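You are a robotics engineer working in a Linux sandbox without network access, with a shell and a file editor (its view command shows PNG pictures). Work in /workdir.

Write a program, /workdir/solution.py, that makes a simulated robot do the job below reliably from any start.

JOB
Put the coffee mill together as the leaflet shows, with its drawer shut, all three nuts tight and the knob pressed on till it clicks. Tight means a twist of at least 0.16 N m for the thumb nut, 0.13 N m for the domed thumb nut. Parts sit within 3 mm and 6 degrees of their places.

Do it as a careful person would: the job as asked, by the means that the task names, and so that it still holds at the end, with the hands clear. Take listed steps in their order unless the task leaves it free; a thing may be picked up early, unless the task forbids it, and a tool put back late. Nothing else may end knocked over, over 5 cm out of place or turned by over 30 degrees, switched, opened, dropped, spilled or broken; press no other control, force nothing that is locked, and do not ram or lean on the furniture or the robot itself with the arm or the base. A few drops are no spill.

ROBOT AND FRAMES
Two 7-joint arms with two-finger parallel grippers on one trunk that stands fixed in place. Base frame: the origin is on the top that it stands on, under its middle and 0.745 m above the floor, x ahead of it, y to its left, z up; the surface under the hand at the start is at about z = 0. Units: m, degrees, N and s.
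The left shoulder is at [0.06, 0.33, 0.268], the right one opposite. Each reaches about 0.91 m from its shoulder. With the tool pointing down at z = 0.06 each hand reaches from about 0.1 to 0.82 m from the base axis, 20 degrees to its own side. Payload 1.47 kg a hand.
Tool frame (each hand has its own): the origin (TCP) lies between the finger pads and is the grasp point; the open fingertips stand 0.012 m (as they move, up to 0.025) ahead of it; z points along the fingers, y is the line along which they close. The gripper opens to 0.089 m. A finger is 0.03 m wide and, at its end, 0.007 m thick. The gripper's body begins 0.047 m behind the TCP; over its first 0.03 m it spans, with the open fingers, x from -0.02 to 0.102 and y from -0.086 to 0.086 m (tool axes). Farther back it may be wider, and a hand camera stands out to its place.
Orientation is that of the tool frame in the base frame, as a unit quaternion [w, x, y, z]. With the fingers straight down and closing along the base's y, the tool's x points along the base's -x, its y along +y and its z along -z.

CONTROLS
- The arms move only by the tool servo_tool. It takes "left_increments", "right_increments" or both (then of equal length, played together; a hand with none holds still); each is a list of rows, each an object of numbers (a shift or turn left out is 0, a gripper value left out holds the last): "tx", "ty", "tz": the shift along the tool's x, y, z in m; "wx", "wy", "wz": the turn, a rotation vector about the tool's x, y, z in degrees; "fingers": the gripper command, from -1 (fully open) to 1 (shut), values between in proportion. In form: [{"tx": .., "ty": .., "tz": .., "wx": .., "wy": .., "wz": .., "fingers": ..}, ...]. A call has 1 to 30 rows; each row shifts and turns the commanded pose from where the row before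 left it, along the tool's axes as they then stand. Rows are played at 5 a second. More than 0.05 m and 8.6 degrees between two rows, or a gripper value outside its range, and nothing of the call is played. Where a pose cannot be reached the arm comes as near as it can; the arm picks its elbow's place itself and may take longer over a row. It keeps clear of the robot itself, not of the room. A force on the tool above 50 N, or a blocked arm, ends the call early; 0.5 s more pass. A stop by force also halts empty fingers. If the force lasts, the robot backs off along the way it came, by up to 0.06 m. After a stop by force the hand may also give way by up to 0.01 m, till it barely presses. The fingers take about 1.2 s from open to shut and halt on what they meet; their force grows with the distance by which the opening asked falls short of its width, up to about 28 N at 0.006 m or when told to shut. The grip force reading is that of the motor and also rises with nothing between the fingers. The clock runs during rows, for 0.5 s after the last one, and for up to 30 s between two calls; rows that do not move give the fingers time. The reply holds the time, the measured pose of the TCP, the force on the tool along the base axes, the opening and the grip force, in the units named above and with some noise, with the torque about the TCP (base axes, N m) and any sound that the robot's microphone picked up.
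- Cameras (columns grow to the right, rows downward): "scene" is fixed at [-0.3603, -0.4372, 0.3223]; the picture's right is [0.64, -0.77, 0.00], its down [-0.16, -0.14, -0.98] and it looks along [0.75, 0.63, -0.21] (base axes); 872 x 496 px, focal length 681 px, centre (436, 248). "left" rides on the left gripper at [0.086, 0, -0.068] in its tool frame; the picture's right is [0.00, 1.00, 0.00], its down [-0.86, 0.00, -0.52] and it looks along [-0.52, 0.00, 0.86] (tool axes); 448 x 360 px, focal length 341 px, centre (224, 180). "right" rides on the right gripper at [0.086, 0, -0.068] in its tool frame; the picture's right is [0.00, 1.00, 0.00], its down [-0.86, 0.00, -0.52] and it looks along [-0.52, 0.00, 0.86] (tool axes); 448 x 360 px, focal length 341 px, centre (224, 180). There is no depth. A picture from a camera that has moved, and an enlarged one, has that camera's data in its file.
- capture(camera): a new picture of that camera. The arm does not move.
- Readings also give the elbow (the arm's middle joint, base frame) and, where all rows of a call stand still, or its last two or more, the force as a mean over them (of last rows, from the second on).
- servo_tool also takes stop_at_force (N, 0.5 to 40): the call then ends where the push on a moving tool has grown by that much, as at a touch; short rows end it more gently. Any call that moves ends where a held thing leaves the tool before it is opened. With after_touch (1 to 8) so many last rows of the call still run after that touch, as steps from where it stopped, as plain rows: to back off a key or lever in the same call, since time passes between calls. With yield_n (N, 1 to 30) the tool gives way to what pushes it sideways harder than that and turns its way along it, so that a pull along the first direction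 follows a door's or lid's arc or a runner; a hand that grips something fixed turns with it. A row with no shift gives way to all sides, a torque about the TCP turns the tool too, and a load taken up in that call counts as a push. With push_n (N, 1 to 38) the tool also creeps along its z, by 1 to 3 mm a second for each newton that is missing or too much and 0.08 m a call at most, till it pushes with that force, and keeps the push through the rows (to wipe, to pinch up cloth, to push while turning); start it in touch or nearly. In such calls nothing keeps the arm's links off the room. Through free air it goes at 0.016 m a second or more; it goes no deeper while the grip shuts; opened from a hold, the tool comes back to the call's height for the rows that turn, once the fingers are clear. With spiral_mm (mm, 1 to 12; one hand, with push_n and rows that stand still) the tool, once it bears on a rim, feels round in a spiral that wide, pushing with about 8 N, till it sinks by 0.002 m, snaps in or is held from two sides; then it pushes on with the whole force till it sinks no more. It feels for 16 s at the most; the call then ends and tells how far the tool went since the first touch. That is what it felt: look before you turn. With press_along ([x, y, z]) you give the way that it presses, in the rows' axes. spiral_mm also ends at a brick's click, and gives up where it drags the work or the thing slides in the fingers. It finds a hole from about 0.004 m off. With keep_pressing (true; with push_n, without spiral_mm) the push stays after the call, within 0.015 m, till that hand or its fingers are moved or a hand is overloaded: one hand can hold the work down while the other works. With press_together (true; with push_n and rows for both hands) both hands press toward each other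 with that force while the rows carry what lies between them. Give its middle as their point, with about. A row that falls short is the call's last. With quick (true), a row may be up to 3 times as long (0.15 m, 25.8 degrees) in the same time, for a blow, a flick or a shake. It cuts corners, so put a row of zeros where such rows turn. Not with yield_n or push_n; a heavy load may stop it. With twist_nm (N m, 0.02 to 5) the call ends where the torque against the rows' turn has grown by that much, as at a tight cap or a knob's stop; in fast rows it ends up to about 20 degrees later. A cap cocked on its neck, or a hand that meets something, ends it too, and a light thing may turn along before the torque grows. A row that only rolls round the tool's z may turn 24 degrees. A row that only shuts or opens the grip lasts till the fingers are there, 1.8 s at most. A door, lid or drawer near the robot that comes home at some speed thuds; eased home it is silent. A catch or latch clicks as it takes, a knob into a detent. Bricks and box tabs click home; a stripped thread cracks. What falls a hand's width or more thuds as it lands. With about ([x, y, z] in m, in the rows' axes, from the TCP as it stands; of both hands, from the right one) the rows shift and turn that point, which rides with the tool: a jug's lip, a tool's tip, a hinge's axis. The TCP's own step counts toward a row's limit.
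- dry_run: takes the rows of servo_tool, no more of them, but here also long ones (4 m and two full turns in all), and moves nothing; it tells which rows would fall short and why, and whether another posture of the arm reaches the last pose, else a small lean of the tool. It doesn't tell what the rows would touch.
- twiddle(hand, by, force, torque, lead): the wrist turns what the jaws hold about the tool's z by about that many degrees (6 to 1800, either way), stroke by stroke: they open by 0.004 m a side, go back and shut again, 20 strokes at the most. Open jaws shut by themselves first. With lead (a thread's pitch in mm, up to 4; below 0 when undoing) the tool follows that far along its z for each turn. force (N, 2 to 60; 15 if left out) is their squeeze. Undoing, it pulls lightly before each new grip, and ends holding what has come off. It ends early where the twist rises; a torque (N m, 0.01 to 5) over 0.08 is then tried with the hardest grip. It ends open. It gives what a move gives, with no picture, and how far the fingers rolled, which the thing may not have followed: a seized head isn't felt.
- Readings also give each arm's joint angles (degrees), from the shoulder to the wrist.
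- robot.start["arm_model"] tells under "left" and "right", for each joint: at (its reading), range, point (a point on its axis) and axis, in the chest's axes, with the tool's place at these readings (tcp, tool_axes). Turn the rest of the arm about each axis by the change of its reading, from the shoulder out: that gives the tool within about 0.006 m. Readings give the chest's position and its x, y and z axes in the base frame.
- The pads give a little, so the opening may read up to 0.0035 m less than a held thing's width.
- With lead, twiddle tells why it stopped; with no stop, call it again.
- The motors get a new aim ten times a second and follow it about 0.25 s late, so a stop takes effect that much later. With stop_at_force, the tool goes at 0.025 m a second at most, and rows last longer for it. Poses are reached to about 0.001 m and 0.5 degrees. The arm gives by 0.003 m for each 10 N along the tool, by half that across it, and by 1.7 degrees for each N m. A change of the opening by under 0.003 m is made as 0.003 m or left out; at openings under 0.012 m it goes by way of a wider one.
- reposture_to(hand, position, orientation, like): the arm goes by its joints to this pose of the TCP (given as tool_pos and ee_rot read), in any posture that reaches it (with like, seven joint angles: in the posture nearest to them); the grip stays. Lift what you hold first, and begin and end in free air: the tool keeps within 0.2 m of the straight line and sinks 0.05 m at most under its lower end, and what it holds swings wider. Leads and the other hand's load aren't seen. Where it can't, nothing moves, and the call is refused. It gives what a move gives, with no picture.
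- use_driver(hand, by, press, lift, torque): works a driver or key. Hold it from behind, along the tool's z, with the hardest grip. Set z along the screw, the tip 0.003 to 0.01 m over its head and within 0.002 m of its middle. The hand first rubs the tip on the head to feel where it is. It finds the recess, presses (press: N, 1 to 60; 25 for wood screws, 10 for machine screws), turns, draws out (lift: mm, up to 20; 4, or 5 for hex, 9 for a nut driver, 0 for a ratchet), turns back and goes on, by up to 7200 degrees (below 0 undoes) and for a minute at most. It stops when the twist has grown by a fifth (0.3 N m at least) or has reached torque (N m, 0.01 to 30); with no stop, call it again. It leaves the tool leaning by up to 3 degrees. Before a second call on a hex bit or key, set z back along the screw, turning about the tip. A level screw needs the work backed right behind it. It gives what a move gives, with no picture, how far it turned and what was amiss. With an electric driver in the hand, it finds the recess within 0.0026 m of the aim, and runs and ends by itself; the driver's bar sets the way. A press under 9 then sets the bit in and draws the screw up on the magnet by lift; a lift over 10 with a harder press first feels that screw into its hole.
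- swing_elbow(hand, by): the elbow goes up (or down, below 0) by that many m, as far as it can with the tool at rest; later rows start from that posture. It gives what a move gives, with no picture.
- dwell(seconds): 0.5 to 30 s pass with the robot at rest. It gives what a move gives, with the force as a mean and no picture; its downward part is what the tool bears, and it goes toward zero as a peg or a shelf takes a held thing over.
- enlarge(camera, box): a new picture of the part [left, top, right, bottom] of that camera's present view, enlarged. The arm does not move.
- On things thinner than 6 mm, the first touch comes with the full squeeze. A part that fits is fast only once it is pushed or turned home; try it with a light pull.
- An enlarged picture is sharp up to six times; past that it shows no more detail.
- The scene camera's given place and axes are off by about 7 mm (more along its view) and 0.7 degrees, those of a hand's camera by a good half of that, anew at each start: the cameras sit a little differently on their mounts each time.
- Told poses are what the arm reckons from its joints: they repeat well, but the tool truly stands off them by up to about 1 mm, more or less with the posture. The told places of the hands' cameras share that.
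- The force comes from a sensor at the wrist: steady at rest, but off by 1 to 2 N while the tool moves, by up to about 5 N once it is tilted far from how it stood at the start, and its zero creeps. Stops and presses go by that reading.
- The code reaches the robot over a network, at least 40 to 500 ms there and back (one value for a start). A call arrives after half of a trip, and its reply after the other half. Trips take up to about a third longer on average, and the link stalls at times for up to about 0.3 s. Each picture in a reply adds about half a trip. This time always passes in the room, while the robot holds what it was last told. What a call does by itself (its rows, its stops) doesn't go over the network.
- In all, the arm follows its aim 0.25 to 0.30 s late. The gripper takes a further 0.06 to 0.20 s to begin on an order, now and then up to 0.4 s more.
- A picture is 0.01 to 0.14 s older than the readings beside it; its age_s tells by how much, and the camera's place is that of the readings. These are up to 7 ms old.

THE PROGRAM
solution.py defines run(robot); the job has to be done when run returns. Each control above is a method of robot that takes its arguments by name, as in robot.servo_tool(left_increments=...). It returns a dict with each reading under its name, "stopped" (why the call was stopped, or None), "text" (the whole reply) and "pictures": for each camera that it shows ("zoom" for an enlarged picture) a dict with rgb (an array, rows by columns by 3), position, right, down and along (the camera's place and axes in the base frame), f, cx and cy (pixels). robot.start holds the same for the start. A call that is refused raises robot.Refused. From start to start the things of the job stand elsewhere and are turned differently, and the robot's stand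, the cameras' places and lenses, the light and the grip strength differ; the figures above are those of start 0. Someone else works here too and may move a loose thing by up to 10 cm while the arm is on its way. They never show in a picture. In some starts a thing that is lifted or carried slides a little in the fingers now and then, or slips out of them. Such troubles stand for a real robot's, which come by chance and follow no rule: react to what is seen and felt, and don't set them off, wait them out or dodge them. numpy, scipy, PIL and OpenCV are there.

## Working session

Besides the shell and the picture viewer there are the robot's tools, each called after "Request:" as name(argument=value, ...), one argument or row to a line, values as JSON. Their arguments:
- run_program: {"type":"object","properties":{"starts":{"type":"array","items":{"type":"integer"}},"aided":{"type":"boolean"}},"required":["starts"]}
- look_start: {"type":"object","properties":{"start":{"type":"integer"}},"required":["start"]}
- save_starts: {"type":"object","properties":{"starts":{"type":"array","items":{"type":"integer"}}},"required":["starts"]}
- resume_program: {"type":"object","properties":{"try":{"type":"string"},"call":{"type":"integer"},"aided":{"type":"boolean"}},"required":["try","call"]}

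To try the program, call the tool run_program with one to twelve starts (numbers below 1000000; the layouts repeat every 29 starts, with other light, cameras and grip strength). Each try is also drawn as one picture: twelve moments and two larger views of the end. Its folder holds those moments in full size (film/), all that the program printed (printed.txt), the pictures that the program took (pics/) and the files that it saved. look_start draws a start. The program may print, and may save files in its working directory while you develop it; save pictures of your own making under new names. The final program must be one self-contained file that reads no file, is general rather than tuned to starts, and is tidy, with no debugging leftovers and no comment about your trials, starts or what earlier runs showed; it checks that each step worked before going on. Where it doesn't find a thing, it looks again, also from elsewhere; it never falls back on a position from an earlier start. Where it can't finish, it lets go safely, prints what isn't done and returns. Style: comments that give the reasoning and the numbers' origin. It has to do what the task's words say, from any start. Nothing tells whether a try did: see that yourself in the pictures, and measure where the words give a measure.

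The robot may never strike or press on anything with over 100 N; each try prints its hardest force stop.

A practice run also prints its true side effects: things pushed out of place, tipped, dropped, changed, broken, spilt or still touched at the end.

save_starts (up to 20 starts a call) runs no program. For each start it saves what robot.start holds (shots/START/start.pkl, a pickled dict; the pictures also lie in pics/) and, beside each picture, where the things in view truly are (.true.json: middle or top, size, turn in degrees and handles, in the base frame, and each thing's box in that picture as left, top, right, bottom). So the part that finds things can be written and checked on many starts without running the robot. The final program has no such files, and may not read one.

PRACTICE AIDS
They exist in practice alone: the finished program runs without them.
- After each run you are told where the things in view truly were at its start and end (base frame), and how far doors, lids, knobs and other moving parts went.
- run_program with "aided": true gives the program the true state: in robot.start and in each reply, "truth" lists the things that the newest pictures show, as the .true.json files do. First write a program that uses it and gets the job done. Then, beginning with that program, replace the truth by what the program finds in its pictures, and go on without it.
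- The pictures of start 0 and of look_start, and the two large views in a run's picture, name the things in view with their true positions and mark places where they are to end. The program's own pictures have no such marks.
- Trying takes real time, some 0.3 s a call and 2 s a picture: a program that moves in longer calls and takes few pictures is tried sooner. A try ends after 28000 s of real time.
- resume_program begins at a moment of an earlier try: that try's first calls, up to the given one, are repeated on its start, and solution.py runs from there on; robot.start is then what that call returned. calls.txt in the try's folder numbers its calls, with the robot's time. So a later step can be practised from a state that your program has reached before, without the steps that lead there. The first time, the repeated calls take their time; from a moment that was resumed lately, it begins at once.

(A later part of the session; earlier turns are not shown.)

```bash
cd /workdir && sed -n 291,540p src/g_work.py
```

```text
        shots = [(focus, radius), (apply(self.scene.case.pose, CASE_TOP * Z), 110)]
        close, wide = self.look_sideways(hand, shots)
        if not self.measure_case(wide) and not self.measure_case(self.look_closer(*shots[1], [])):
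            self.find_case_again()
        return close

    # ---- picking up ----

    def pick(self, part, plan):
        hand, shape, part.pose = plan.hand, part.shape, plan.start
        trace("plan", part.name, plan.hand.name, round(plan.cost, 1), "tilt", round(angle((part.pose @ plan.grip)[:3, 2], -Z)), "grip", plan.grip[:3, 3], plan.spread)
        part.failures.append((hand, part.pose @ plan.grip))
        self.park(self.other(hand))
        self.travel(hand, part.pose @ plan.grip @ shift(z=-STAND_OFF))
        hand.open_to(plan.width + plan.spread)
        pictures, = self.look_sideways(hand, [(part.middle, shape.radius + 8)])
        sure, pose = self.measure(part, pictures)
        trace("before pick", round(sure, 2), apply(pose, shape.middle) - part.middle, round(tilt_of(pose), 1), show=(pictures, [(shape, pose)]))
        tool = pose @ plan.grip
        far, turned = apart(tool, part.pose @ plan.grip)
        part.pose = pose
        if sure < 0.45 or far > 6 or turned > 10:
            part.failures.pop()
            part.pose = self.scene.rested(shape, pose)
            if sure < 0.45:
                part.lose()
            raise Setback(f"the {part.name} isn't where it was")
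        hand.move(tool @ shift(z=-STAND_OFF), step=15.0)
        blocked = hand.feel(tool, 6.0, 5.0)
        if not blocked or apart(hand.pose, tool)[0] < 2:
            hand.align(hand.pose @ shift(z=-0.7) if blocked else tool)
            hand.open_to(0)
            hand.wait(0.2)
        trace("gripped", blocked, hand.opening, plan.width, hand.read("wrist_force"))
        # The pads give by up to 3.5 mm.
        if not max(plan.width - 4.5, 0.4) < hand.opening < plan.width + 2.5:
            hand.open_to(plan.width + plan.spread)
            hand.move(hand.pose @ shift(z=-STAND_OFF), step=15.0)
            raise Setback(f"the grip on the {part.name} failed")
        # The shutting fingers draw the part to their middle.
        hand.hold = shift(y=-(inv(hand.pose) @ tool)[1, 3]) @ inv(hand.pose) @ pose
        hand.part, hand.gripped, hand.doubt = part, hand.opening, False
        hand.last_seen = self.see_in_hand(hand, hand.hold, slack=(2, 1, 2, 3, 6, 3))
        part.failures.pop()
        hand.move(shift(z=20) @ hand.pose, step=8.0)

    def see_in_hand(self, hand, near, slack=(2, 0.2, 2, 0.5, 6, 1)):
        """The belief in the held part's pose as the hand's camera shows it, and that pose in the tool frame.

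        Between flat pads a part mostly slides in their plane, and swings round the line across them.
        """
        shape = hand.part.shape
        picture = hand.look(apply(hand.pose @ near, shape.middle), shape.radius + 10)
        tool = picture.tool
        picture.blockers = fingers(tool, hand.opening) + self.scene.blockers(hand.part)
        pose = fit(shape, tool @ near, [picture], (2.5, 1.5, 1, 0.6, 0.4, 0.3), slack, (), tool[:3, :3])
        sure = agreement(shape, pose, [picture])
        trace("in hand", round(sure, 2), apply(inv(tool) @ pose, shape.middle) - apply(near, shape.middle), rotvec(inv(tool) @ pose @ inv(near)), show=([picture], [(shape, pose)]))
        return sure, inv(tool) @ pose

    def has_slid(self, hand):
        """Whether the held part looks otherwise than before.  One picture places it to about 0.7 mm and 1.5 degrees."""
        sure_before, before = hand.last_seen
        sure, seen = self.see_in_hand(hand, before)
        centre = shift(hand.part.shape.middle)
        far, turned = apart(seen @ centre, before @ centre)
        return sure < 0.85 * sure_before or far > 1.5 or turned > 3.5

    def watch(self, hand, shots):
        """Measures with the other hand's camera how the part is held, and gives that camera's pictures of the shots.

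        What is left of that camera's error is then the same for the part and for its seat.
        """
        part, shape, tool = hand.part, hand.part.shape, hand.pose
        blockers = self.scene.blockers(part)
        series = self.look_twice(self.other(hand), [(part.middle, shape.radius + 25), *shots], blockers + hand.solids(), True)
        self.park(self.other(hand))
        for picture in sum(series, []):
            picture.blockers += hand.solids()
        pads, found = apply(tool, (tip_ahead(hand.opening) - 8) * Z), []
        shifts = lattice(2, (-30, 30), (0, 0), (-10, 30)) @ tool[:3, :3].T
        for swung, rolled in itertools.product(range(-40, 41, 8), (0, -8, 8) if shape.period else (0,)):
            pose = spun(part.pose, pads, tool[:3, :3] @ (0, swung, rolled))
            merit = scan(shape, pose, shifts, series[0], 1.8, blockers)
            found.append((merit.max(), shift(shifts[merit.argmax()]) @ pose))
        starts = [part.pose] + [pose for _, pose in sorted(found, key=lambda f: -f[0])[:4]]
        sure, pose = max((self.measure(part, series[0], (3, 3, 3, 6, 6, 6), start) for start in starts), key=lambda f: f[0])
        trace("watched", round(sure, 2), (apply(pose, shape.middle) - part.middle) @ tool[:3, :3], rotvec(inv(tool) @ pose @ inv(part.pose) @ tool), show=(series[0], [(shape, pose)]))
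        if sure < 0.45:
            raise Setback(f"the {part.name} wasn't made out in the fingers")
        part.pose, hand.hold = pose, inv(tool) @ pose
        hand.last_seen = self.see_in_hand(hand, hand.hold, slack=(2, 1, 2, 3, 6, 3))
        return series[1:]

    # ---- putting down ----

    def hover(self, hand, seat, index):
        """Brings the held part over its seat, and measures both.

        It comes in so high that a part which has slid down in the fingers still clears the mill.
        """
        def go(step):
            self.travel(hand, seat.pose(index, step) @ inv(hand.hold))

        scene, part = self.scene, hand.part
        go(seat.way[0])
        if seat.base not in scene.mill:
            return
        shots = [(seat.pose(index)[:3, 3], part.shape.radius + 12), (apply(scene.case.pose, CASE_TOP * Z), 110)]
        hand.doubt = hand.doubt or self.has_slid(hand)
        if not hand.doubt:
            go(seat.way[1])
            close, wide = self.look_sideways(hand, shots)
            hand.doubt = not self.measure_case(wide, part)  # a large part may hide the case
        if hand.doubt:
            close, wide = self.watch(hand, shots)
            if not self.measure_case(wide, part):
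                self.find_case_again()
        self.measure_seat(seat, close, part)
        if hand.doubt and not self.planner(part).plan(seat, indices=[index]):
            raise Setback(f"the {part.name} has slid too far in the fingers")
        go(seat.way[1])

    def measure_seat(self, seat, pictures, part):
        """What is beside the base rests on it, which settles its height; from one side, height and depth look alike."""
        moved = np.zeros(3)
        for thing in (seat.base, *seat.beside):
            slack = (1, 1, 1 if thing is seat.base else 0.05, 0.01, 0.01, 2 if thing.shape in (CRANK, BRIDGE) else 0.01)
            blockers = self.scene.blockers(thing, part)
            pose = fit(thing.shape, shift(moved) @ thing.pose, pictures, (2.5, 1.5, 1, 0.6, 0.4), slack, blockers)
            moved = (pose - thing.pose)[:3, 3]
            trace("base", thing.name, round(agreement(thing.shape, pose, pictures, blockers), 2), moved, rotvec(pose @ inv(thing.pose))[2], (inv(self.scene.case.pose) @ pose)[:3, 3], show=(pictures, [(thing.shape, pose)]))
            if thing is self.scene.case:
                self.scene.move_mill(pose)
            thing.pose = pose

    def lower(self, hand, seat, index):
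        """Lowers the held part on to its seat by feel.  If it stops on the rim, it is tried round about."""
        def tool(step):
            return aside @ seat.pose(index, step) @ inv(hand.hold)

        def short():
            return (hand.pose - tool(np.eye(4)))[2, 3]

        def give_up(why):
            hand.doubt = True
            hand.move(raised(hand.pose, tool(seat.way[-2])[2, 3]), 8.0)
            raise Setback(f"the {part.name} {why}")

        part, aside, on_mill = hand.part, np.eye(4), seat.base in self.scene.mill
        hand.align(tool(seat.way[-2]))
        met = hand.feel(tool(seat.way[-1]), 4.0, 5.0)
        if on_mill and not hand.doubt and self.has_slid(hand):
            give_up("has slid in the fingers")
        if not met:
            hand.align(tool(seat.way[-1]))
            if on_mill:
                hand.last_seen = self.see_in_hand(hand, hand.last_seen[1])
            met = hand.feel(tool(shift(z=-seat.beyond)), 4.0, 3.0)
        trace("fed", met, (hand.pose - tool(np.eye(4)))[:3, 3])
        if not on_mill:
            return
        for by, round_by in feeling_round(part.shape, hand.doubt):
            if short() < 0.6 * seat.rim:
                break
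            hand.move(shift(z=2.5) @ hand.pose)
            if self.has_slid(hand):
                break
            aside = shift(by) @ spun(np.eye(4), apply(seat.pose(index), part.shape.middle), round_by * Z)
            hand.align(tool(shift(z=short())))
            hand.feel(tool(shift(z=-seat.beyond)), 4.0, 2.0)
            trace("felt round", by, round_by, (hand.pose - tool(np.eye(4)))[:3, 3], hand.read("wrist_force"))
        if short() > 0.6 * seat.rim:
            part.failures.append((hand, tool(None)))
            give_up("doesn't go on")
        # It is in.  What is left is to level it, or to get it past a tight spot.
        if apart(hand.pose, tool(None))[1] > 4 or short() > 2:
            hand.feel(shift(z=-1) @ tool(None), 6.0, 1.0)
            trace("home", (hand.pose - tool(None))[:3, 3], apart(hand.pose, tool(None))[1], hand.read("wrist_force"))

    def let_go(self, hand):
        part, tool = hand.part, hand.pose
        _, spread = room_to_grip(tool, hand.gripped, [], self.scene.solids(part))
        hand.part = None
        hand.open_to(hand.gripped + (spread or 7))
        hand.move(tool @ shift(z=-STAND_OFF), step=12.0)

    def planner(self, part, pose=None):
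        return Planner(self.scene, self.hands, part, part.pose if pose is None else pose)

    def rests(self, part, keep_off):
        """Ways to set the part down, each as its cost, a seat on the table, and the poses that the part settles in.

        Leaning fingers reach the table before a small part does.  Then the part is let go a few mm above
        it and up to 15 degrees askew, which is far from the 39 or more at which a squat one would tip over.
        """
        def at(spot, pose, drop=0.0):
            return shift(spot + (drop - lowest(shape, pose)) * Z - apply(pose, shape.middle) * [1, 1, 0]) @ pose

        def handy(place):
            # To stand the part up, a hand has to come leaning halfway over from its top.
            leaning = shift(place[:3, 3]) @ turn(Z, heading(place[:, 2])) @ turn(Y, min(45, tilt_of(place)))
            return min(hand.strain(leaning @ turn(Z, spin) @ DOWN) for hand in self.hands for spin in (0, 180)) < 1.6

        shape, table, spots_free = part.shape, Thing("table", None, np.eye(4)), self.scene.free_spots(part, keep_off)
        upright = [] if shape is SPINDLE else [np.eye(4)]
        sideways = [turn(axis, 90) for axis in ((Y, -Y, X, -X) if shape.period else (Y,))]
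        manners = [(0.0, [0])] + [(drop, [0, -15, 15]) for drop in (5.0, 10.0) if shape in (NUT, DOME, WHEEL, RING)]
        for attitudes in (upright, sideways):
            ways = itertools.product(spots_free, any_way_round(np.eye(4)), attitudes)
            ways = [(spot, spin, pose) for spot, spin, pose in ways if handy(at(spot, spin @ pose))]
            for drop, skews in manners:
                places = [at(spot, spin @ turn(Y, skew) @ pose, drop) for spot, spin, pose in ways for skew in skews]
                seat = Seat(table, places, [(0, 0, 35), (0, 0, 6)], beyond=0.0 if drop else 4.0)
                yield drop / 3, seat, [at(spot, spin @ pose) for spot, spin, pose in ways for _ in skews]

    def resting_plan(self, planner, keep_off, most=COSTLIEST, goal=None):
        """The best seat on the table with its plan.  If the part is to go on to a goal, that has to be possible too.

        Failing that, it will do if the part then lies much nearer to upright.
        """
        part, best, second_best = planner.part, (None, None), (None, None)
        for extra, seat, settled in self.rests(part, keep_off):
            tried = []
            while len(tried) < 6:
                fresh = [i for i, pose in enumerate(settled) if all(apart(pose, old) > (30, 0) or apart(pose, old)[1] > 40 for old in tried)]
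                plan = planner.plan(seat, most - extra, fresh)
                if not plan:
                    break
                tried.append(settled[plan.index])
                onward = self.planner(part, tried[-1]).plan(goal, most) if goal else plan
                if onward:
                    best, most = (seat, plan), max(plan.cost + extra, onward.cost) - 0.7
                elif not second_best[0] and tilt_of(tried[-1]) < tilt_of(part.pose) - 40:
                    second_best = seat, plan
                if most < 4:
                    return best
        return best if best[0] or most < COSTLIEST else second_best

    def look_again(self, part):
        """A part that is set down may roll or tip, so it is looked for anew where it was let go."""
        scene, shape, middle = self.scene, part.shape, part.middle
        part.lose()
        pictures, blockers = self.look_closer(middle, shape.radius + 22), scene.blockers()
        sure, pose = recognise(shape, middle[:2], pictures, (0, 20 if shape.period else 180), blockers)
        trace("set down", part.name, round(sure, 2), apply(pose, shape.middle) - middle, round(tilt_of(pose)), show=(pictures, [(shape, pose)]))
        if sure > scene.SURE:
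            part.pose = scene.rested(shape, pose)
```

```bash
cd /workdir && sed -n 1,300p src/h_job.py
```

```text
# ---------------------------------------------------------------------------------------------
# The job.
# ---------------------------------------------------------------------------------------------
CRANK_HEADING = -90.0  # in the mill's frame: along the bridge, to the right as seen from the drawer
TRIES = 12             # for each part; setting it down to take it anew counts as one
SNUG = 0.05            # N m: clear of a free thread's drag, and under the 0.08 from which twiddle grips hard
TIGHT = {NUT: 0.22, DOME: 0.19}  # N m: 0.06 over what is asked, for the sensor's drift
PITCH = 1.0            # of all three threads


class Job(Bench):
    def __init__(self, robot):
        super().__init__(robot)
        (self.drawer, self.spindle, _, self.hopper, self.bridge, *self.nuts, _, _, _,
         self.crank, self.dome, self.knob) = self.scene.parts
        self.finishes = {DRAWER: self.shut_drawer, NUT: self.tighten_nuts, DOME: self.tighten_dome, KNOB: self.press_knob}

    def in_mill(self, part):
        return inv(self.scene.case.pose) @ part.pose

    def squared(self, part):
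        """The mill's axes at the origin of a round part, in that part's frame."""
        return turn(-rotvec(self.in_mill(part)))

    def crank_at(self, to):
        """The crank's pose when it lies level on the spindle with that heading in the mill's frame."""
        return self.spindle.pose @ self.squared(self.spindle) @ shift(z=89.6) @ turn(Z, to)

    def seat_for(self, part):
        """The heights follow from the parts' sizes.  Each way begins clear above all that the part goes over."""
        case, shape = self.scene.case, part.shape
        taken = [other.due for other in self.scene.mill[1:] if other.shape is shape]

        def lowered(base, places, high, low, rim, **more):
            return Seat(base, places, [(0, 0, high + 25), (0, 0, high), (0, 0, low)], rim, **more)

        if shape is DRAWER:
            # It is let go a third of the way in, where the slot holds it and the hand is still clear of the case.
            way = [(-40, 0, 40), (-40, 0, 20), (-40, 0, 1.2), (0, 0, 1.2)]
            return Seat(case, [shift(-CASE_HALF - 61.5, 0, PLINTH_TOP)], way)
        if shape is SPINDLE:
            return lowered(case, any_way_round(shift(z=52.6)), 45, 17, 13.7)
        if shape is RING:
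            return lowered(case, any_way_round(shift(z=66.3)), 108, 28, 13.7)
        if shape is HOPPER:
            return lowered(case, any_way_round(shift(z=CASE_TOP)), 95, 18, 14.3)
        if shape is BRIDGE:
            # It follows the hopper as far as its holes allow, which leaves both lids the same room.
            over = shift(np.clip(self.in_mill(self.hopper)[0, 3], -0.5, 0.5), 0, 122)
            return lowered(case, [over @ turn(Z, spin) for spin in (0, 180)], 55, 23, 20)
        if shape is NUT:
            posts = [y for y in (-POST_Y, POST_Y) if not any(y * due[1, 3] > 0 for due in taken)]
            return lowered(case, [place for y in posts for place in any_way_round(shift(0, y, 130))], 38, 10, 6, rest=6.0)
        if shape is LID:
            # It has about 0.8 mm of play toward the bridge and as much in the hopper's rim, so it goes midway.
            # Tipped by 10 degrees, round side first, it has 1.3 mm more on the side of the rim.
            sides = [spin for spin in (0, 180) if not any(turn(Z, spin)[0, 0] * due[0, 0] > 0 for due in taken)]
            bridge = self.in_mill(self.bridge)
            midway = self.squared(self.hopper) @ shift((bridge - self.in_mill(self.hopper))[0, 3] / 2, 0, 34.8)
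            places = [midway @ turn(Z, wrap(heading(bridge[:, 0]), 180) + spin) for spin in sides]
            lean = shift(0.7) @ spun(np.eye(4), (43, 0, 7.2), 10 * Y)
            return lowered(self.hopper, places, 42, 13, 6.5, beyond=0.0, lean=lean, beside=[self.bridge])
        if shape is WHEEL:
            return lowered(self.spindle, any_way_round(shift(z=77.4)), 50, 38, 12.4)
        if shape is CRANK:
            # A loose crank sags, unless it lies along the bridge, where a thumb nut bears it.
            to = min((CRANK_HEADING, -CRANK_HEADING), key=lambda to: self.holder_for(to)[0] + 4 * (to != CRANK_HEADING))
            return lowered(self.spindle, [inv(self.spindle.pose) @ self.crank_at(to)], 38, 26, 11.7)
        if shape is DOME:
            return lowered(self.spindle, any_way_round(shift(z=101.2)), 28, 10, 5, rest=5.8)
        return lowered(self.crank, any_way_round(shift(CRANK_ARM, 0, 11)), 36, 15, 10.5, rest=1.5)

    # ---- bringing a part to its seat ----

    def keep_off(self):
        """Nothing is set down where the drawer has yet to pass."""
        if self.drawer.due is not None:
            return []
        seat = self.seat_for(self.drawer)
        return [(DRAWER, seat.pose(0, step)) for step in seat.way]

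    def carry(self, part, seat, plan):
        hand = plan.hand
        if not hand.part:
            self.pick(part, plan)
        try:
            self.hover(hand, seat, plan.index)
        except Setback:
            part.failures.append((hand, (seat.pose(plan.index) if hand.part else plan.start) @ plan.grip))
            raise
        if seat.beside:
            seat.places = self.seat_for(part).places
        (self.slide_in if part is self.drawer and seat.base in self.scene.mill else self.lower)(hand, seat, plan.index)
        self.let_go(hand)
        part.failures = []
        if seat.base not in self.scene.mill:
            self.look_again(part)

    def bring(self, part):
        """Puts the part on the mill, or else does what makes that possible next time."""
        if part is self.crank and part.middle[2] < CASE_TOP and not any(hand.part for hand in self.hands):
            self.set_square()
        seat, planner = self.seat_for(part), self.planner(part)
        plan = planner.plan(seat)
        # An awkward grip, or one that keeps failing, is worse than setting the part down to take it anew.
        limit = plan.cost - 2 if plan and len(part.failures) < 3 else COSTLIEST
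        if limit > 4 and not self.in_the_way(part, seat):
            aside, moving = self.resting_plan(planner, self.keep_off(), limit, seat)
            if moving:
                trace("setting down", aside.pose(moving.index)[:3, 3], tilt_of(aside.pose(moving.index)), plan and plan.cost)
                return self.carry(part, aside, moving)
        if not plan:
            return self.make_room(part, seat)
        trace("to seat", part.name, round(plan.cost, 1), "tilt", round(angle((seat.pose(plan.index) @ plan.grip)[:3, 2], -Z)))
        for hand in self.hands:
            hand.heard = ""
        self.carry(part, seat, plan)
        part.due = inv(self.scene.case.pose) @ seat.base.pose @ seat.places[plan.index]
        if part in (self.hopper, self.bridge):
            self.centre(part, plan.hand)

    def centre(self, part, hand):
        """The nuts will clamp the hopper and the bridge, and a lid has under 2 mm of play between the two.

        So if either is off, the fingers that have just let it go come back and shut a little aside.
        """
        tool, opening = hand.pose @ shift(z=STAND_OFF), hand.opening
        for _ in range(3):
            pictures = self.look_at_mill(hand, apply(self.hopper.pose, 42 * Z), 75)
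            for thing in dict.fromkeys((self.hopper, part)):
                sure, pose = self.measure(thing, pictures, (2, 2, 1, 0.01, 0.01, 2))
                if sure < 0.5:
                    return
                thing.pose = pose
            off = self.in_mill(part)[0, 3] - (part is self.bridge) * self.in_mill(self.hopper)[0, 3]
            trace("centring", part.name, round(sure, 2), off, self.in_mill(part)[:3, 3], self.in_mill(self.hopper)[:3, 3], show=(pictures, [(part.shape, part.pose)]))
            if abs(off) < 0.45:
                return
            tool = shift(-off * self.scene.case.pose[:3, 0]) @ tool
            hand.move(tool @ shift(z=-STAND_OFF))
            hand.feel(tool, 5.0, 5.0)
            hand.align(tool, 0.2)
            hand.open_to(0)
            hand.open_to(opening)
            hand.move(tool @ shift(z=-STAND_OFF), step=12.0)

    def loose(self, but):
        return [part for part in self.scene.parts if part.pose is not None and part.due is None and part is not but]

    def in_the_way(self, part, seat):
        sweep = seat.sweep(0, part.shape.skin[:700], 8) + 50 * Z
        return [other for other in self.loose(part) if gap(sweep, [(other.shape, shift(z=50) @ other.pose)]) < 18]

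    def make_room(self, part, seat):
        """Sets aside what lies in the way to the seat or close by the part, or else pushes the part into the open."""
        def neighbours(nearest, farthest):
            loose = [(norm(o.middle - part.middle) - o.shape.radius - part.shape.radius, i, o) for i, o in enumerate(self.loose(part))]
            return [other for far, _, other in sorted(loose) if nearest <= far < farthest]

        held = [hand.part for hand in self.hands if hand.part]
        for other in held or self.in_the_way(part, seat) + neighbours(-np.inf, 30) + [None] + neighbours(30, 90):
            if other:
                keep_off = self.keep_off() + [(part.shape, part.pose)] * (other is not part)
                aside, moving = self.resting_plan(self.planner(other), keep_off)
                if moving:
                    trace("making room", other.name, aside.pose(moving.index)[:3, 3])
                    return self.carry(other, aside, moving)
            if not held and other not in neighbours(-np.inf, 90) and self.nudge(other or part):
                return None
        if not held:
            part.lose()
        raise Setback(f"no way was found to handle the {part.name}")

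    def pushes(self, part):
        """Shifts along the table that would bring the part into the open, the best first."""
        solids, body = self.scene.solids(part), apply(part.pose, part.shape.skin[:700])
        solids += self.keep_off() if part is not self.drawer else []
        room, options = min(0.0, gap(body + 1.5 * Z, solids)), []
        for bearing, far in itertools.product(range(0, 360, 15), (45, 75)):
            by = far * turn(Z, bearing)[:3, 0]
            end = part.middle + by
            # It may roll on a little, so there has to be bare wood ahead of it.
            if all(map(self.scene.is_bare, (end, end + 30 * unit(by)))):
                if all(gap(body + 1.5 * Z + t * by, solids) > room - 1 for t in np.linspace(0, 1, 12)):
                    tools = [shift(end) @ turn(Z, spin) @ DOWN for spin in (0, 90, 180, 270)]
                    strain = min(hand.strain(tool) for hand in self.hands for tool in tools)
                    ring = end + (part.shape.radius + 5) * np.array([pose[:3, 0] for pose in any_way_round(np.eye(4))])
                    crowded = np.mean([gap(point[None] + 50 * Z, [(s, shift(z=50) @ p) for s, p in solids]) < 12 for point in ring])
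                    options.append((min(strain, 4) + 10 * crowded + far / 100, bearing, by))
        return [by for cost, _, by in sorted(options, key=lambda option: option[:2]) if cost < 6]

    def nudge(self, part):
        """Pushes a part that can't be gripped where it lies with the shut fingers.  Tells whether there was a way."""
        if part.middle[2] > CASE_TOP:
            return False
        body, floor = apply(part.pose, part.shape.skin), lowest(part.shape, part.pose)
        for by in self.pushes(part)[:20]:
            frame, ways = shift(part.middle) @ turn(Z, heading(by)), []
            ahead = apply(inv(frame), body)
            for lean, aside, spin, height in itertools.product((0, -20, 20), (0, -20, 20, -40, 40), range(0, 360, 90), (0.3, 0.9)):
                tool = turn(X, aside) @ turn(Y, lean) @ turn(Z, spin) @ DOWN @ shift(z=-tip_ahead(0))
                # The tips are below the part's middle, and start 5 mm behind all of it that lies in their lane.
                tool = shift(z=(floor - part.middle[2]) * (1 - height) - apply(tool, hull(0))[:, 2].min()) @ tool
                points = apply(tool, hull(0))
                x, y, _ = points[points[:, 2] < ahead[:, 2].max() + 3].T
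                lane = ahead[(y.min() - 4 < ahead[:, 1]) & (ahead[:, 1] < y.max() + 4)]
                tool = frame @ shift(lane[:, 0].min(initial=0) - x.max() - 5) @ tool
                ways.append([shift(z=STAND_OFF) @ tool, tool, shift(by + 5 * unit(by)) @ tool])
            cost, hand, way = self.best_way(ways, 0, [part])
            trace("nudge", part.name, by, cost, hand and angle(way[1][:3, 2], -Z))
            if cost < 5:
                hand, way = self.begin([way], 0, [part], None)
                if not hand.feel(way[1], 5.0, 5.0):
                    hand.feel(way[2], 8.0, 4.0)
                part.pose = shift((hand.pose - way[1])[:3, 3] * [1, 1, 0]) @ part.pose
                hand.move(shift(z=STAND_OFF) @ hand.pose, step=12.0)
                hand.open_to(FULL_OPEN)
                self.look_again(part)
                return True
        return False

    def slide_in(self, hand, seat, index):
        """The drawer has 1.5 mm of headroom, so its height is found by setting its end on the plinth."""
        before, inward = seat.pose(index, seat.way[2]) @ inv(hand.hold), seat.base.pose[:3, 0]
        hand.align(shift(z=5) @ before)
        hand.feel(shift(z=-5) @ before, 2.5, 1.0)
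        trace("plinth", (hand.pose - before)[:3, 3], hand.read("wrist_force"))
        start = shift(z=hand.pose[2, 3] + 1.0 - before[2, 3]) @ before
        end = shift(-seat.way[2][0, 3] * inward) @ start
        hand.align(start)
        hand.feel(end, 4.0)
        trace("slid", (hand.pose - end)[:3, 3], hand.read("wrist_force"))
        if (end - hand.pose)[:3, 3] @ inward > 8:
            hand.part.failures.append((hand, end))
            hand.doubt = True
            hand.move(start, 5.0)
            raise Setback("the drawer doesn't go in")
        hand.feel(shift(z=-4) @ hand.pose, 2.5, 1.0)

    def measure_square(self):
        """How far the spindle has to be turned for its square to lie along the bridge."""
        spindle, blockers = self.spindle, self.scene.blockers(self.spindle)
        pictures = self.look_closer(apply(spindle.pose, SQUARE.middle), 14, blockers)
        poses = [fit(SQUARE, spindle.pose @ turn(Z, spin), pictures, (2, 1.2, 0.8, 0.5, 0.3, 0.2), (2, 2, 2, 0.1, 0.1, 20), blockers)
                 for spin in range(0, 90, 10)]
        sure, pose = max(((agreement(SQUARE, pose, pictures, blockers, 0.2), pose) for pose in poses), key=lambda f: f[0])
        trace("square", (pose - spindle.pose)[:3, 3], [(round(heading(p[:, 0]) % 90), round(agreement(SQUARE, p, pictures, blockers, 0.2), 2)) for p in poses], show=(pictures, [(SQUARE, pose)]))
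        if sure < 0.4:
            self.look_at_mill(self.hand_for(spindle.middle), spindle.middle, 60)
            raise Setback("the spindle's square wasn't made out")
        spindle.pose = pose
        return wrap(-heading(self.in_mill(spindle)[:, 0]), 90)

    def set_square(self):
        """The crank has 10 degrees of play on the square, so half of that is near enough."""
        for _ in range(3):
            by = self.measure_square()
            if abs(by) < 5:
                return
            grip = self.spindle.pose @ shift(z=93) @ DOWN @ shift(z=-tip_ahead(6.6))
            tools = [grip @ turn(Z, spin) for spin in (0, 90, 180, 270)]
            hand, (above, tool, _) = self.begin([[t @ shift(z=-30), t, t @ turn(Z, -by)] for t in tools], 20, [self.spindle])
            hand.align(above)
            hand.feel(tool, 5.0, 5.0)
            hand.align(tool)
            hand.open_to(0)
            hand.move(hand.pose @ turn(Z, -by))
            hand.open_to(20)
            hand.move(hand.pose @ shift(z=-STAND_OFF), step=12.0)
            self.spindle.pose = self.spindle.pose @ turn(Z, by)
        raise Setback("the spindle's square doesn't stay as it is turned")

    # ---- work with an empty hand ----

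    def best_way(self, ways, opening, touched, hands=None, also=()):
        """Of several ways (lists of tool poses) for an empty hand the best, as its cost, the hand and the way."""
        solids, points = self.scene.solids(*touched) + list(also), hull(round(opening))
        options = [(max(map(hand.strain, way)), hand, way) for way in ways for hand in hands or self.hands]
        best = (np.inf, None, None)
        for cost, hand, way in sorted(options, key=lambda option: option[0]):
            if cost < best[0]:
                sweep = np.vstack([apply(p, points) for a, b in zip(way, way[1:]) for p in between(a, b, 10)])
                cost += tightness(gap(sweep, solids, 5))
                if cost < best[0] and all(hand.fits(pose, solids) for pose in way):
                    best = cost, hand, way
        return best

    def begin(self, ways, opening, touched, hands=None):
        """Brings a hand to the start of the best of the ways."""
        _, hand, way = self.best_way(ways, opening, touched, hands)
        if not hand:
            raise Setback(f"no hand can get at the {touched[0].name}")
        if not hands:
            self.park(self.other(hand))
        hand.open_to(opening)
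        self.travel(hand, way[0])
        return hand, way

    def shut_drawer(self, drawer):
        """Pushes on the drawer's knob with the side of the shut fingers."""
```

```bash
cd /workdir && sed -n 301,575p src/h_job.py
```

```text
        case = self.scene.case
        drawer.due = shift(-CASE_HALF, 0, PLINTH_TOP)
        out, inward = -CASE_HALF - (inv(case.pose) @ drawer.pose)[0, 3], case.pose[:3, 0]
        knob = case.pose @ drawer.due @ shift(-23.8, 0, 21.4)
        ways = []
        for lean, aside, spin in itertools.product((0, -15, -30), (0, -20, 20), range(0, 360, 30)):
            tool = turn(X, aside) @ turn(Y, lean) @ turn(Z, spin) @ DOWN @ shift(z=8 - tip_ahead(0))
            points = apply(tool, hull(0))
            tool = knob @ shift(-points[norm(points[:, 1:], axis=1) < 7, 0].max()) @ tool
            ways.append([shift(along * inward) @ tool for along in (-out - 10, 2.0)])
        hand, (_, end) = self.begin(ways, 0, [drawer])
        hand.feel(end, 10.0)
        trace("pushed", hand.name, hand.pose[:3, 3] - end[:3, 3], hand.read("wrist_force"))
        drawer.pose = shift(min(0.0, (hand.pose - end)[:3, 3] @ inward + 2.0) * inward) @ case.pose @ drawer.due
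        hand.move(shift(-8 * inward) @ hand.pose, step=8.0)
        hand.move(shift(-10 * inward + 70 * Z) @ hand.pose)
        hand.open_to(FULL_OPEN)
        return None

    def turning_ways(self, nut):
        """The fingers come down to the foot of the knurl, and turn by up to 120 degrees either way."""
        site = nut.sites[0]
        grip = shift(nut.pose[:3, 3]) @ site.pose @ shift(z=site.band / 2 + (1.0 if nut.shape is NUT else -1.5) - tip_ahead(site.width))
        return [[tool @ shift(z=-STAND_OFF), tool, tool @ turn(Z, 120), tool, tool @ turn(Z, -120)] for tool in any_way_round(grip)]

    def screw_down(self, nut, torque, hands=None):
        """Turns the nut till the twist has risen to that torque.  If that is SNUG, it stops just short of its seat."""
        hand, way = self.begin(self.turning_ways(nut), nut.sites[0].width + 13, [nut], hands)
        pictures, = self.look_sideways(hand, [(nut.middle, 22)])
        sure, pose = self.measure(nut, pictures, (3, 3, 3, 4, 4, 0.01))
        trace("before turning", round(sure, 2), (inv(self.scene.case.pose @ nut.due) @ pose)[:3, 3], round(tilt_of(pose), 1), show=(pictures, [(nut.shape, pose)]))
        if sure < 0.4 or norm((pose - nut.pose)[:2, 3]) > 3 or tilt_of(pose) > 12:
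            hand.move(hand.pose @ shift(z=-20))
            self.inspect(nut)
            raise Setback(f"the {nut.name} isn't where it was")
        tool = shift(apply(pose, nut.shape.middle) - nut.middle) @ way[1]
        nut.pose = pose
        hand.move(tool @ shift(z=-STAND_OFF), step=15.0)
        hand.feel(tool, 5.0, 5.0)
        turns = (self.in_mill(nut) - nut.due)[2, 3] / PITCH + (2.5 if torque > SNUG else -0.6)
        sunk, stopped = 0.0, ""
        while turns > 0.1 and "torque asked" not in stopped:
            # The hand drifts by a few tenths of a mm in each turn, so it is set right after every second one.
            hand.align(shift(z=-sunk) @ tool @ turn(Z, rotvec(inv(tool) @ hand.pose)[2]))
            reply = hand.call("twiddle", hand=hand.name, by=360.0 * min(turns, 2), lead=PITCH, torque=torque)
            stopped, sunk = reply["stopped"] or "", (tool - hand.pose)[2, 3]
            turns -= 1 if stopped else 2
            trace("twiddle", reply["stopped"], (hand.pose - tool)[:3, 3], round(hand.roll(hand.pose)), hand.opening, hand.read("wrist_force"), [l for l in reply["text"].split("truth")[0].split("\n") if l.startswith(("fingers", "strokes", "sound"))], truth_of(nut.name))
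        nut.pose = shift(z=-min(sunk, (self.in_mill(nut) - nut.due)[2, 3])) @ nut.pose
        hand.move(hand.pose @ shift(z=-STAND_OFF), step=12.0)
        if torque > SNUG and "torque asked" not in stopped:
            raise Setback(f"the {nut.name} didn't get tight")
        return hand

    def tighten_nuts(self, nut):
        """A nut that is tightened alone tips the bridge up, so the first is only run down till the second is tight."""
        first, second = self.nuts
        if nut is first:
            return self.screw_down(nut, SNUG)
        self.screw_down(second, TIGHT[NUT])
        self.inspect(first, self.screw_down(first, TIGHT[NUT]))
        return self.screw_down(second, TIGHT[NUT])  # the first may have taken some of its load

    def measure_crank(self):
        """The heading of the crank on the mill.  It may have been turned any way."""
        blockers = self.scene.blockers(self.crank, self.knob if self.knob.due is not None else None)
        pictures = self.look_closer(self.crank_at(0)[:3, 3], 92, [])
        self.measure_case(pictures, self.crank, self.knob)
        poses = sorted((self.crank_at(to) for to in range(0, 360, 3)),
                       key=lambda pose: -scan(CRANK, pose, np.zeros((1, 3)), pictures, 2.0, blockers)[0])
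        sure, pose = settle(CRANK, poses[:4], pictures, blockers, (3, 3, 3, 4, 4, 6))
        trace("crank", round(sure, 2), heading((inv(self.scene.case.pose) @ pose)[:, 0]), tilt_of(pose), truth_of("crank"), show=(pictures, [(CRANK, pose)]))
        if sure < 0.35:
            raise Setback("the crank wasn't made out")
        self.crank.pose = pose
        if self.knob.due is not None:
            self.knob.pose = pose @ shift(CRANK_ARM, 0, 11)
        return heading(self.in_mill(self.crank)[:, 0])

    def point_crank(self):
        """Turns the crank to its heading with the fingers loosely astride its arm."""
        for _ in range(4):
            by = wrap(CRANK_HEADING - self.measure_crank())
            if abs(by) < 2.5:
                return
            ways = []
            for spin, total in itertools.product((0, 180), (by, by - np.copysign(360, by))):
                # The fingers have 1.2 mm of play each side, which is 1.2 degrees at their outer edges.
                arc = np.linspace(0, total + np.copysign(1.2, total), int(abs(total) / 8) + 2)
                fork = shift(41, 0, 4.5) @ turn(Z, spin) @ DOWN @ shift(z=-tip_ahead(14))
                tools = [self.crank_at(CRANK_HEADING - by + t) @ fork for t in arc]
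                ways.append([tools[0] @ shift(z=-STAND_OFF), *tools])
            hand, way = self.begin(ways, 20, [self.crank, self.knob])
            hand.align(way[0])
            hand.feel(way[1], 5.0, 5.0)
            hand.open_to(14)
            hand.servo(rows_along([hand.pose, *way[1:]]) + [{}, {}], stop_at_force=8.0)
            hand.open_to(20)
            hand.move(hand.pose @ shift(z=-STAND_OFF), step=12.0)
        raise Setback("the crank doesn't stay as it is turned")

    def holder_for(self, to):
        """The cost, the hand, its way and its opening for stopping the crank when that has this heading.

        The fingers stand astride the crank's end or, shut, in its way.  They lean far over, so that
        the other hand has room to turn.
        """
        dome = Thing("", DOME, self.crank_at(to) @ shift(z=11), self.dome.sites)
        turning, options = self.turning_ways(dome), [(np.inf, None, None, 0)]
        swept = [(PALM, way[1]) for way in turning[::2]]
        for hand in self.hands:
            strain, turner, way = self.best_way(turning, 34, [self.dome, self.crank], [self.other(hand)])
            if not turner:
                continue
            other_arm = turner.joints.bones(turner.plain_posture(way[0]))
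            for bearings, depth, opening in (((0, -15, 15), 9, 18.5), ((-90, -70, -110), -10, 0)):
                tools = [self.crank_at(to) @ shift(CRANK_ARM, 0, 7) @ turn(Z, bearing) @ turn(Y, lean) @ turn(Z, spin) @ DOWN
                         @ shift(z=depth - tip_ahead(opening)) for bearing in bearings for lean in (55, 66, 78) for spin in (0, 180)]
                ways = [[tool @ shift(z=-30), tool] for tool in tools if hand.keeps_from(tool, other_arm)]
                cost, _, way = self.best_way(ways, opening, [self.crank], [hand], swept)
                options.append((strain + cost, hand, way, opening))
        return min(options, key=lambda option: option[0])

    def tighten_dome(self, dome):
        """The spindle would turn along with the nut, so the other hand stops the crank."""
        cost, holder, way, opening = self.holder_for(self.measure_crank())
        if cost == np.inf:
            raise Setback("no hand can hold the crank")
        trace("holding", cost, holder.name, opening)
        self.park(self.other(holder))
        holder.open_to(opening and opening + 7)
        self.travel(holder, way[0])
        try:
            holder.align(way[0])
            holder.feel(way[1], 5.0, 5.0)
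            holder.open_to(opening)
            hand = self.screw_down(dome, TIGHT[DOME], [self.other(holder)])
        finally:
            holder.open_to(opening and opening + 7)
            holder.move(holder.pose @ shift(z=-50), step=12.0)
            self.park(holder)
        return hand

    def press_knob(self, knob):
        """Presses with the shut fingers, harder and harder, till it clicks."""
        def clicked():
            return any(sound in hand.heard for hand in self.hands for sound in ("snap", "click"))

        top = shift(knob.pose[:3, 3]) @ shift(z=KNOB.high[2]) @ DOWN @ shift(z=PAD_END - tip_ahead(0))
        hand, (_, end) = self.begin([[tool @ shift(z=-15), tool @ shift(z=4)] for tool in any_way_round(top)], 0, [knob])
        hand.feel(end, 3.0, 2.0)
        trace("on knob", (hand.pose - top)[:3, 3], truth_of("knob"))
        for force in (14.0, 26.0, 38.0):
            hand.servo([{}] * 10, push_n=force)
            trace("pressed", force, (hand.pose - top)[:3, 3], hand.read("wrist_force"), [h.heard for h in self.hands], truth_of("knob"))
            if clicked():
                break
        # The arm gives under the push, so the first 10 mm or so of the way back only ease that.
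        hand.servo(rows_along(between(hand.pose, hand.pose @ shift(z=-STAND_OFF - 10), 6.0)) + [{}, {}])
        hand.open_to(FULL_OPEN)
        self.measure_crank()
        if not clicked():
            self.inspect(knob)
            raise Setback("the knob didn't click")

    # ---- checking ----

    def misfit(self, part):
        """How far the part is from its place: the shift of its middle in the mill's frame, and the angle."""
        pose, due, middle = self.in_mill(part), part.due, part.shape.middle
        if part in (self.crank, self.knob):
            due = turn(Z, heading(apply(pose, middle)) - heading(apply(due, middle))) @ due
        return apply(pose, middle) - apply(due, middle), apart(pose, due)[1] if part.shape.period else tilt_of(pose)

    def inspect(self, part, hand=None):
        """Makes sure by pictures that the part sits in its place.  Before it is taken off, a second look is taken."""
        scene, shape = self.scene, part.shape
        for near in ([True] if hand else []) + [False]:
            point = apply(part.pose, (-10, 0, 25)) if part is self.drawer and not near else part.middle
            if near:
                pictures = self.look_at_mill(hand, point, shape.radius + 10)
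            else:
                shots = [(point, shape.radius + 14), (point, 130)]
                pictures, wide = self.look_twice(hand or self.hand_for(point), shots, scene.blockers(part))
                self.measure_case(wide)
            due = scene.case.pose @ part.due
            found = [self.measure(part, pictures, (3, 3, 3, 4, 4, 4), start) for start in (part.pose, due)]
            if not near and max(sure for sure, _ in found) < scene.SURE and part is not self.drawer:
                heights = lowest(shape, due) + np.array([-4, 24])  # it may hang askew on a rim
                found.append(recognise(shape, point[:2], pictures, (0, 30), scene.blockers(part), heights))
            sure, pose = max(found, key=lambda f: f[0])
            part.pose = pose if sure > 0.4 else part.pose
            off, turned = self.misfit(part)
            trace("inspect", part.name, [round(f[0], 2) for f in found], off, round(turned, 1), truth_of(part.name), show=(pictures, [(shape, pose)]))
            # A crank sags by up to 6 degrees till its nut is tight.
            sag = part is self.crank and not self.dome.done
            if sure > 0.4 and norm(off) < 2.5 + 1.5 * sag and turned < 4.5 + 3.5 * sag:
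                return
        if sure <= 0.4:
            part.lose()
        elif shape not in self.finishes or norm(off[1:] if part is self.drawer else off[:2]) > 3:
            part.due = None
        raise Setback(f"the {part.name} doesn't sit right")

    def fit_part(self, part):
        """One try at a step of the leaflet.  Tells whether it is done."""
        if part.pose is None:
            self.look_for(part, self.scene.case.middle if part.missed_at is None else part.missed_at)
        if part.due is None:
            self.bring(part)
        if part.due is None:
            return False
        hand = min(self.hands, key=lambda hand: norm(hand.pose[:3, 3] - part.middle))
        self.inspect(part, self.finishes[part.shape](part) if part.shape in self.finishes else hand)
        if part in (self.dome, self.knob):
            self.point_crank()
        return True

    def assemble(self):
        """Takes the steps in order.  If a part has come off again, it goes back to that step."""
        tries, doubt = collections.Counter(), None
        while todo := [part for part in self.scene.parts if not part.done]:
            part = todo[0]
            tries[part] += 1
            if tries[part] > TRIES:
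                return
            try:
                if doubt is not None:
                    point, doubt = doubt, None
                    self.take_stock(point)
                part.done = self.fit_part(part)
                checkpoint(self, part)
            except (Setback, self.hands[0].robot.Refused) as setback:
                print(f"Trying again, as {setback}.")
                tries[part] += 4 * isinstance(setback, Lost)
                doubt = setback.point if isinstance(setback, Obstructed) else None
            for part in self.scene.parts:
                part.done &= part.due is not None

    def stand_clear(self):
        """Sets down what is still held, and takes both hands out of the way."""
        for hand in sorted(self.hands, key=lambda hand: hand.pose[2, 3], reverse=True):
            for step in (self.set_aside, self.put_down, self.park):
                with contextlib.suppress(Setback, hand.robot.Refused):
                    if hand.part or step == self.park:
                        step(hand)

    def set_aside(self, hand):
        aside, moving = self.resting_plan(self.planner(hand.part), [])
        if moving:
            self.carry(hand.part, aside, moving)

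    def put_down(self, hand):
        hand.feel(shift(z=-lowest(hand.part.shape, hand.part.pose) - 3) @ hand.pose, 4.0, 5.0)
        self.let_go(hand)


def run(robot):
    job = Job(robot)
    for _ in range(3):
        try:
            job.get_bearings()
        except (Setback, robot.Refused) as setback:
            print(f"Looking again, as {setback}.")
        else:
            checkpoint(job, None)
            job.assemble()
            break
    job.stand_clear()
    left = [part.name for part in job.scene.parts if not part.done]
    print("Not fitted: " + ", ".join(left) + "." if left else "The mill is put together.")
```

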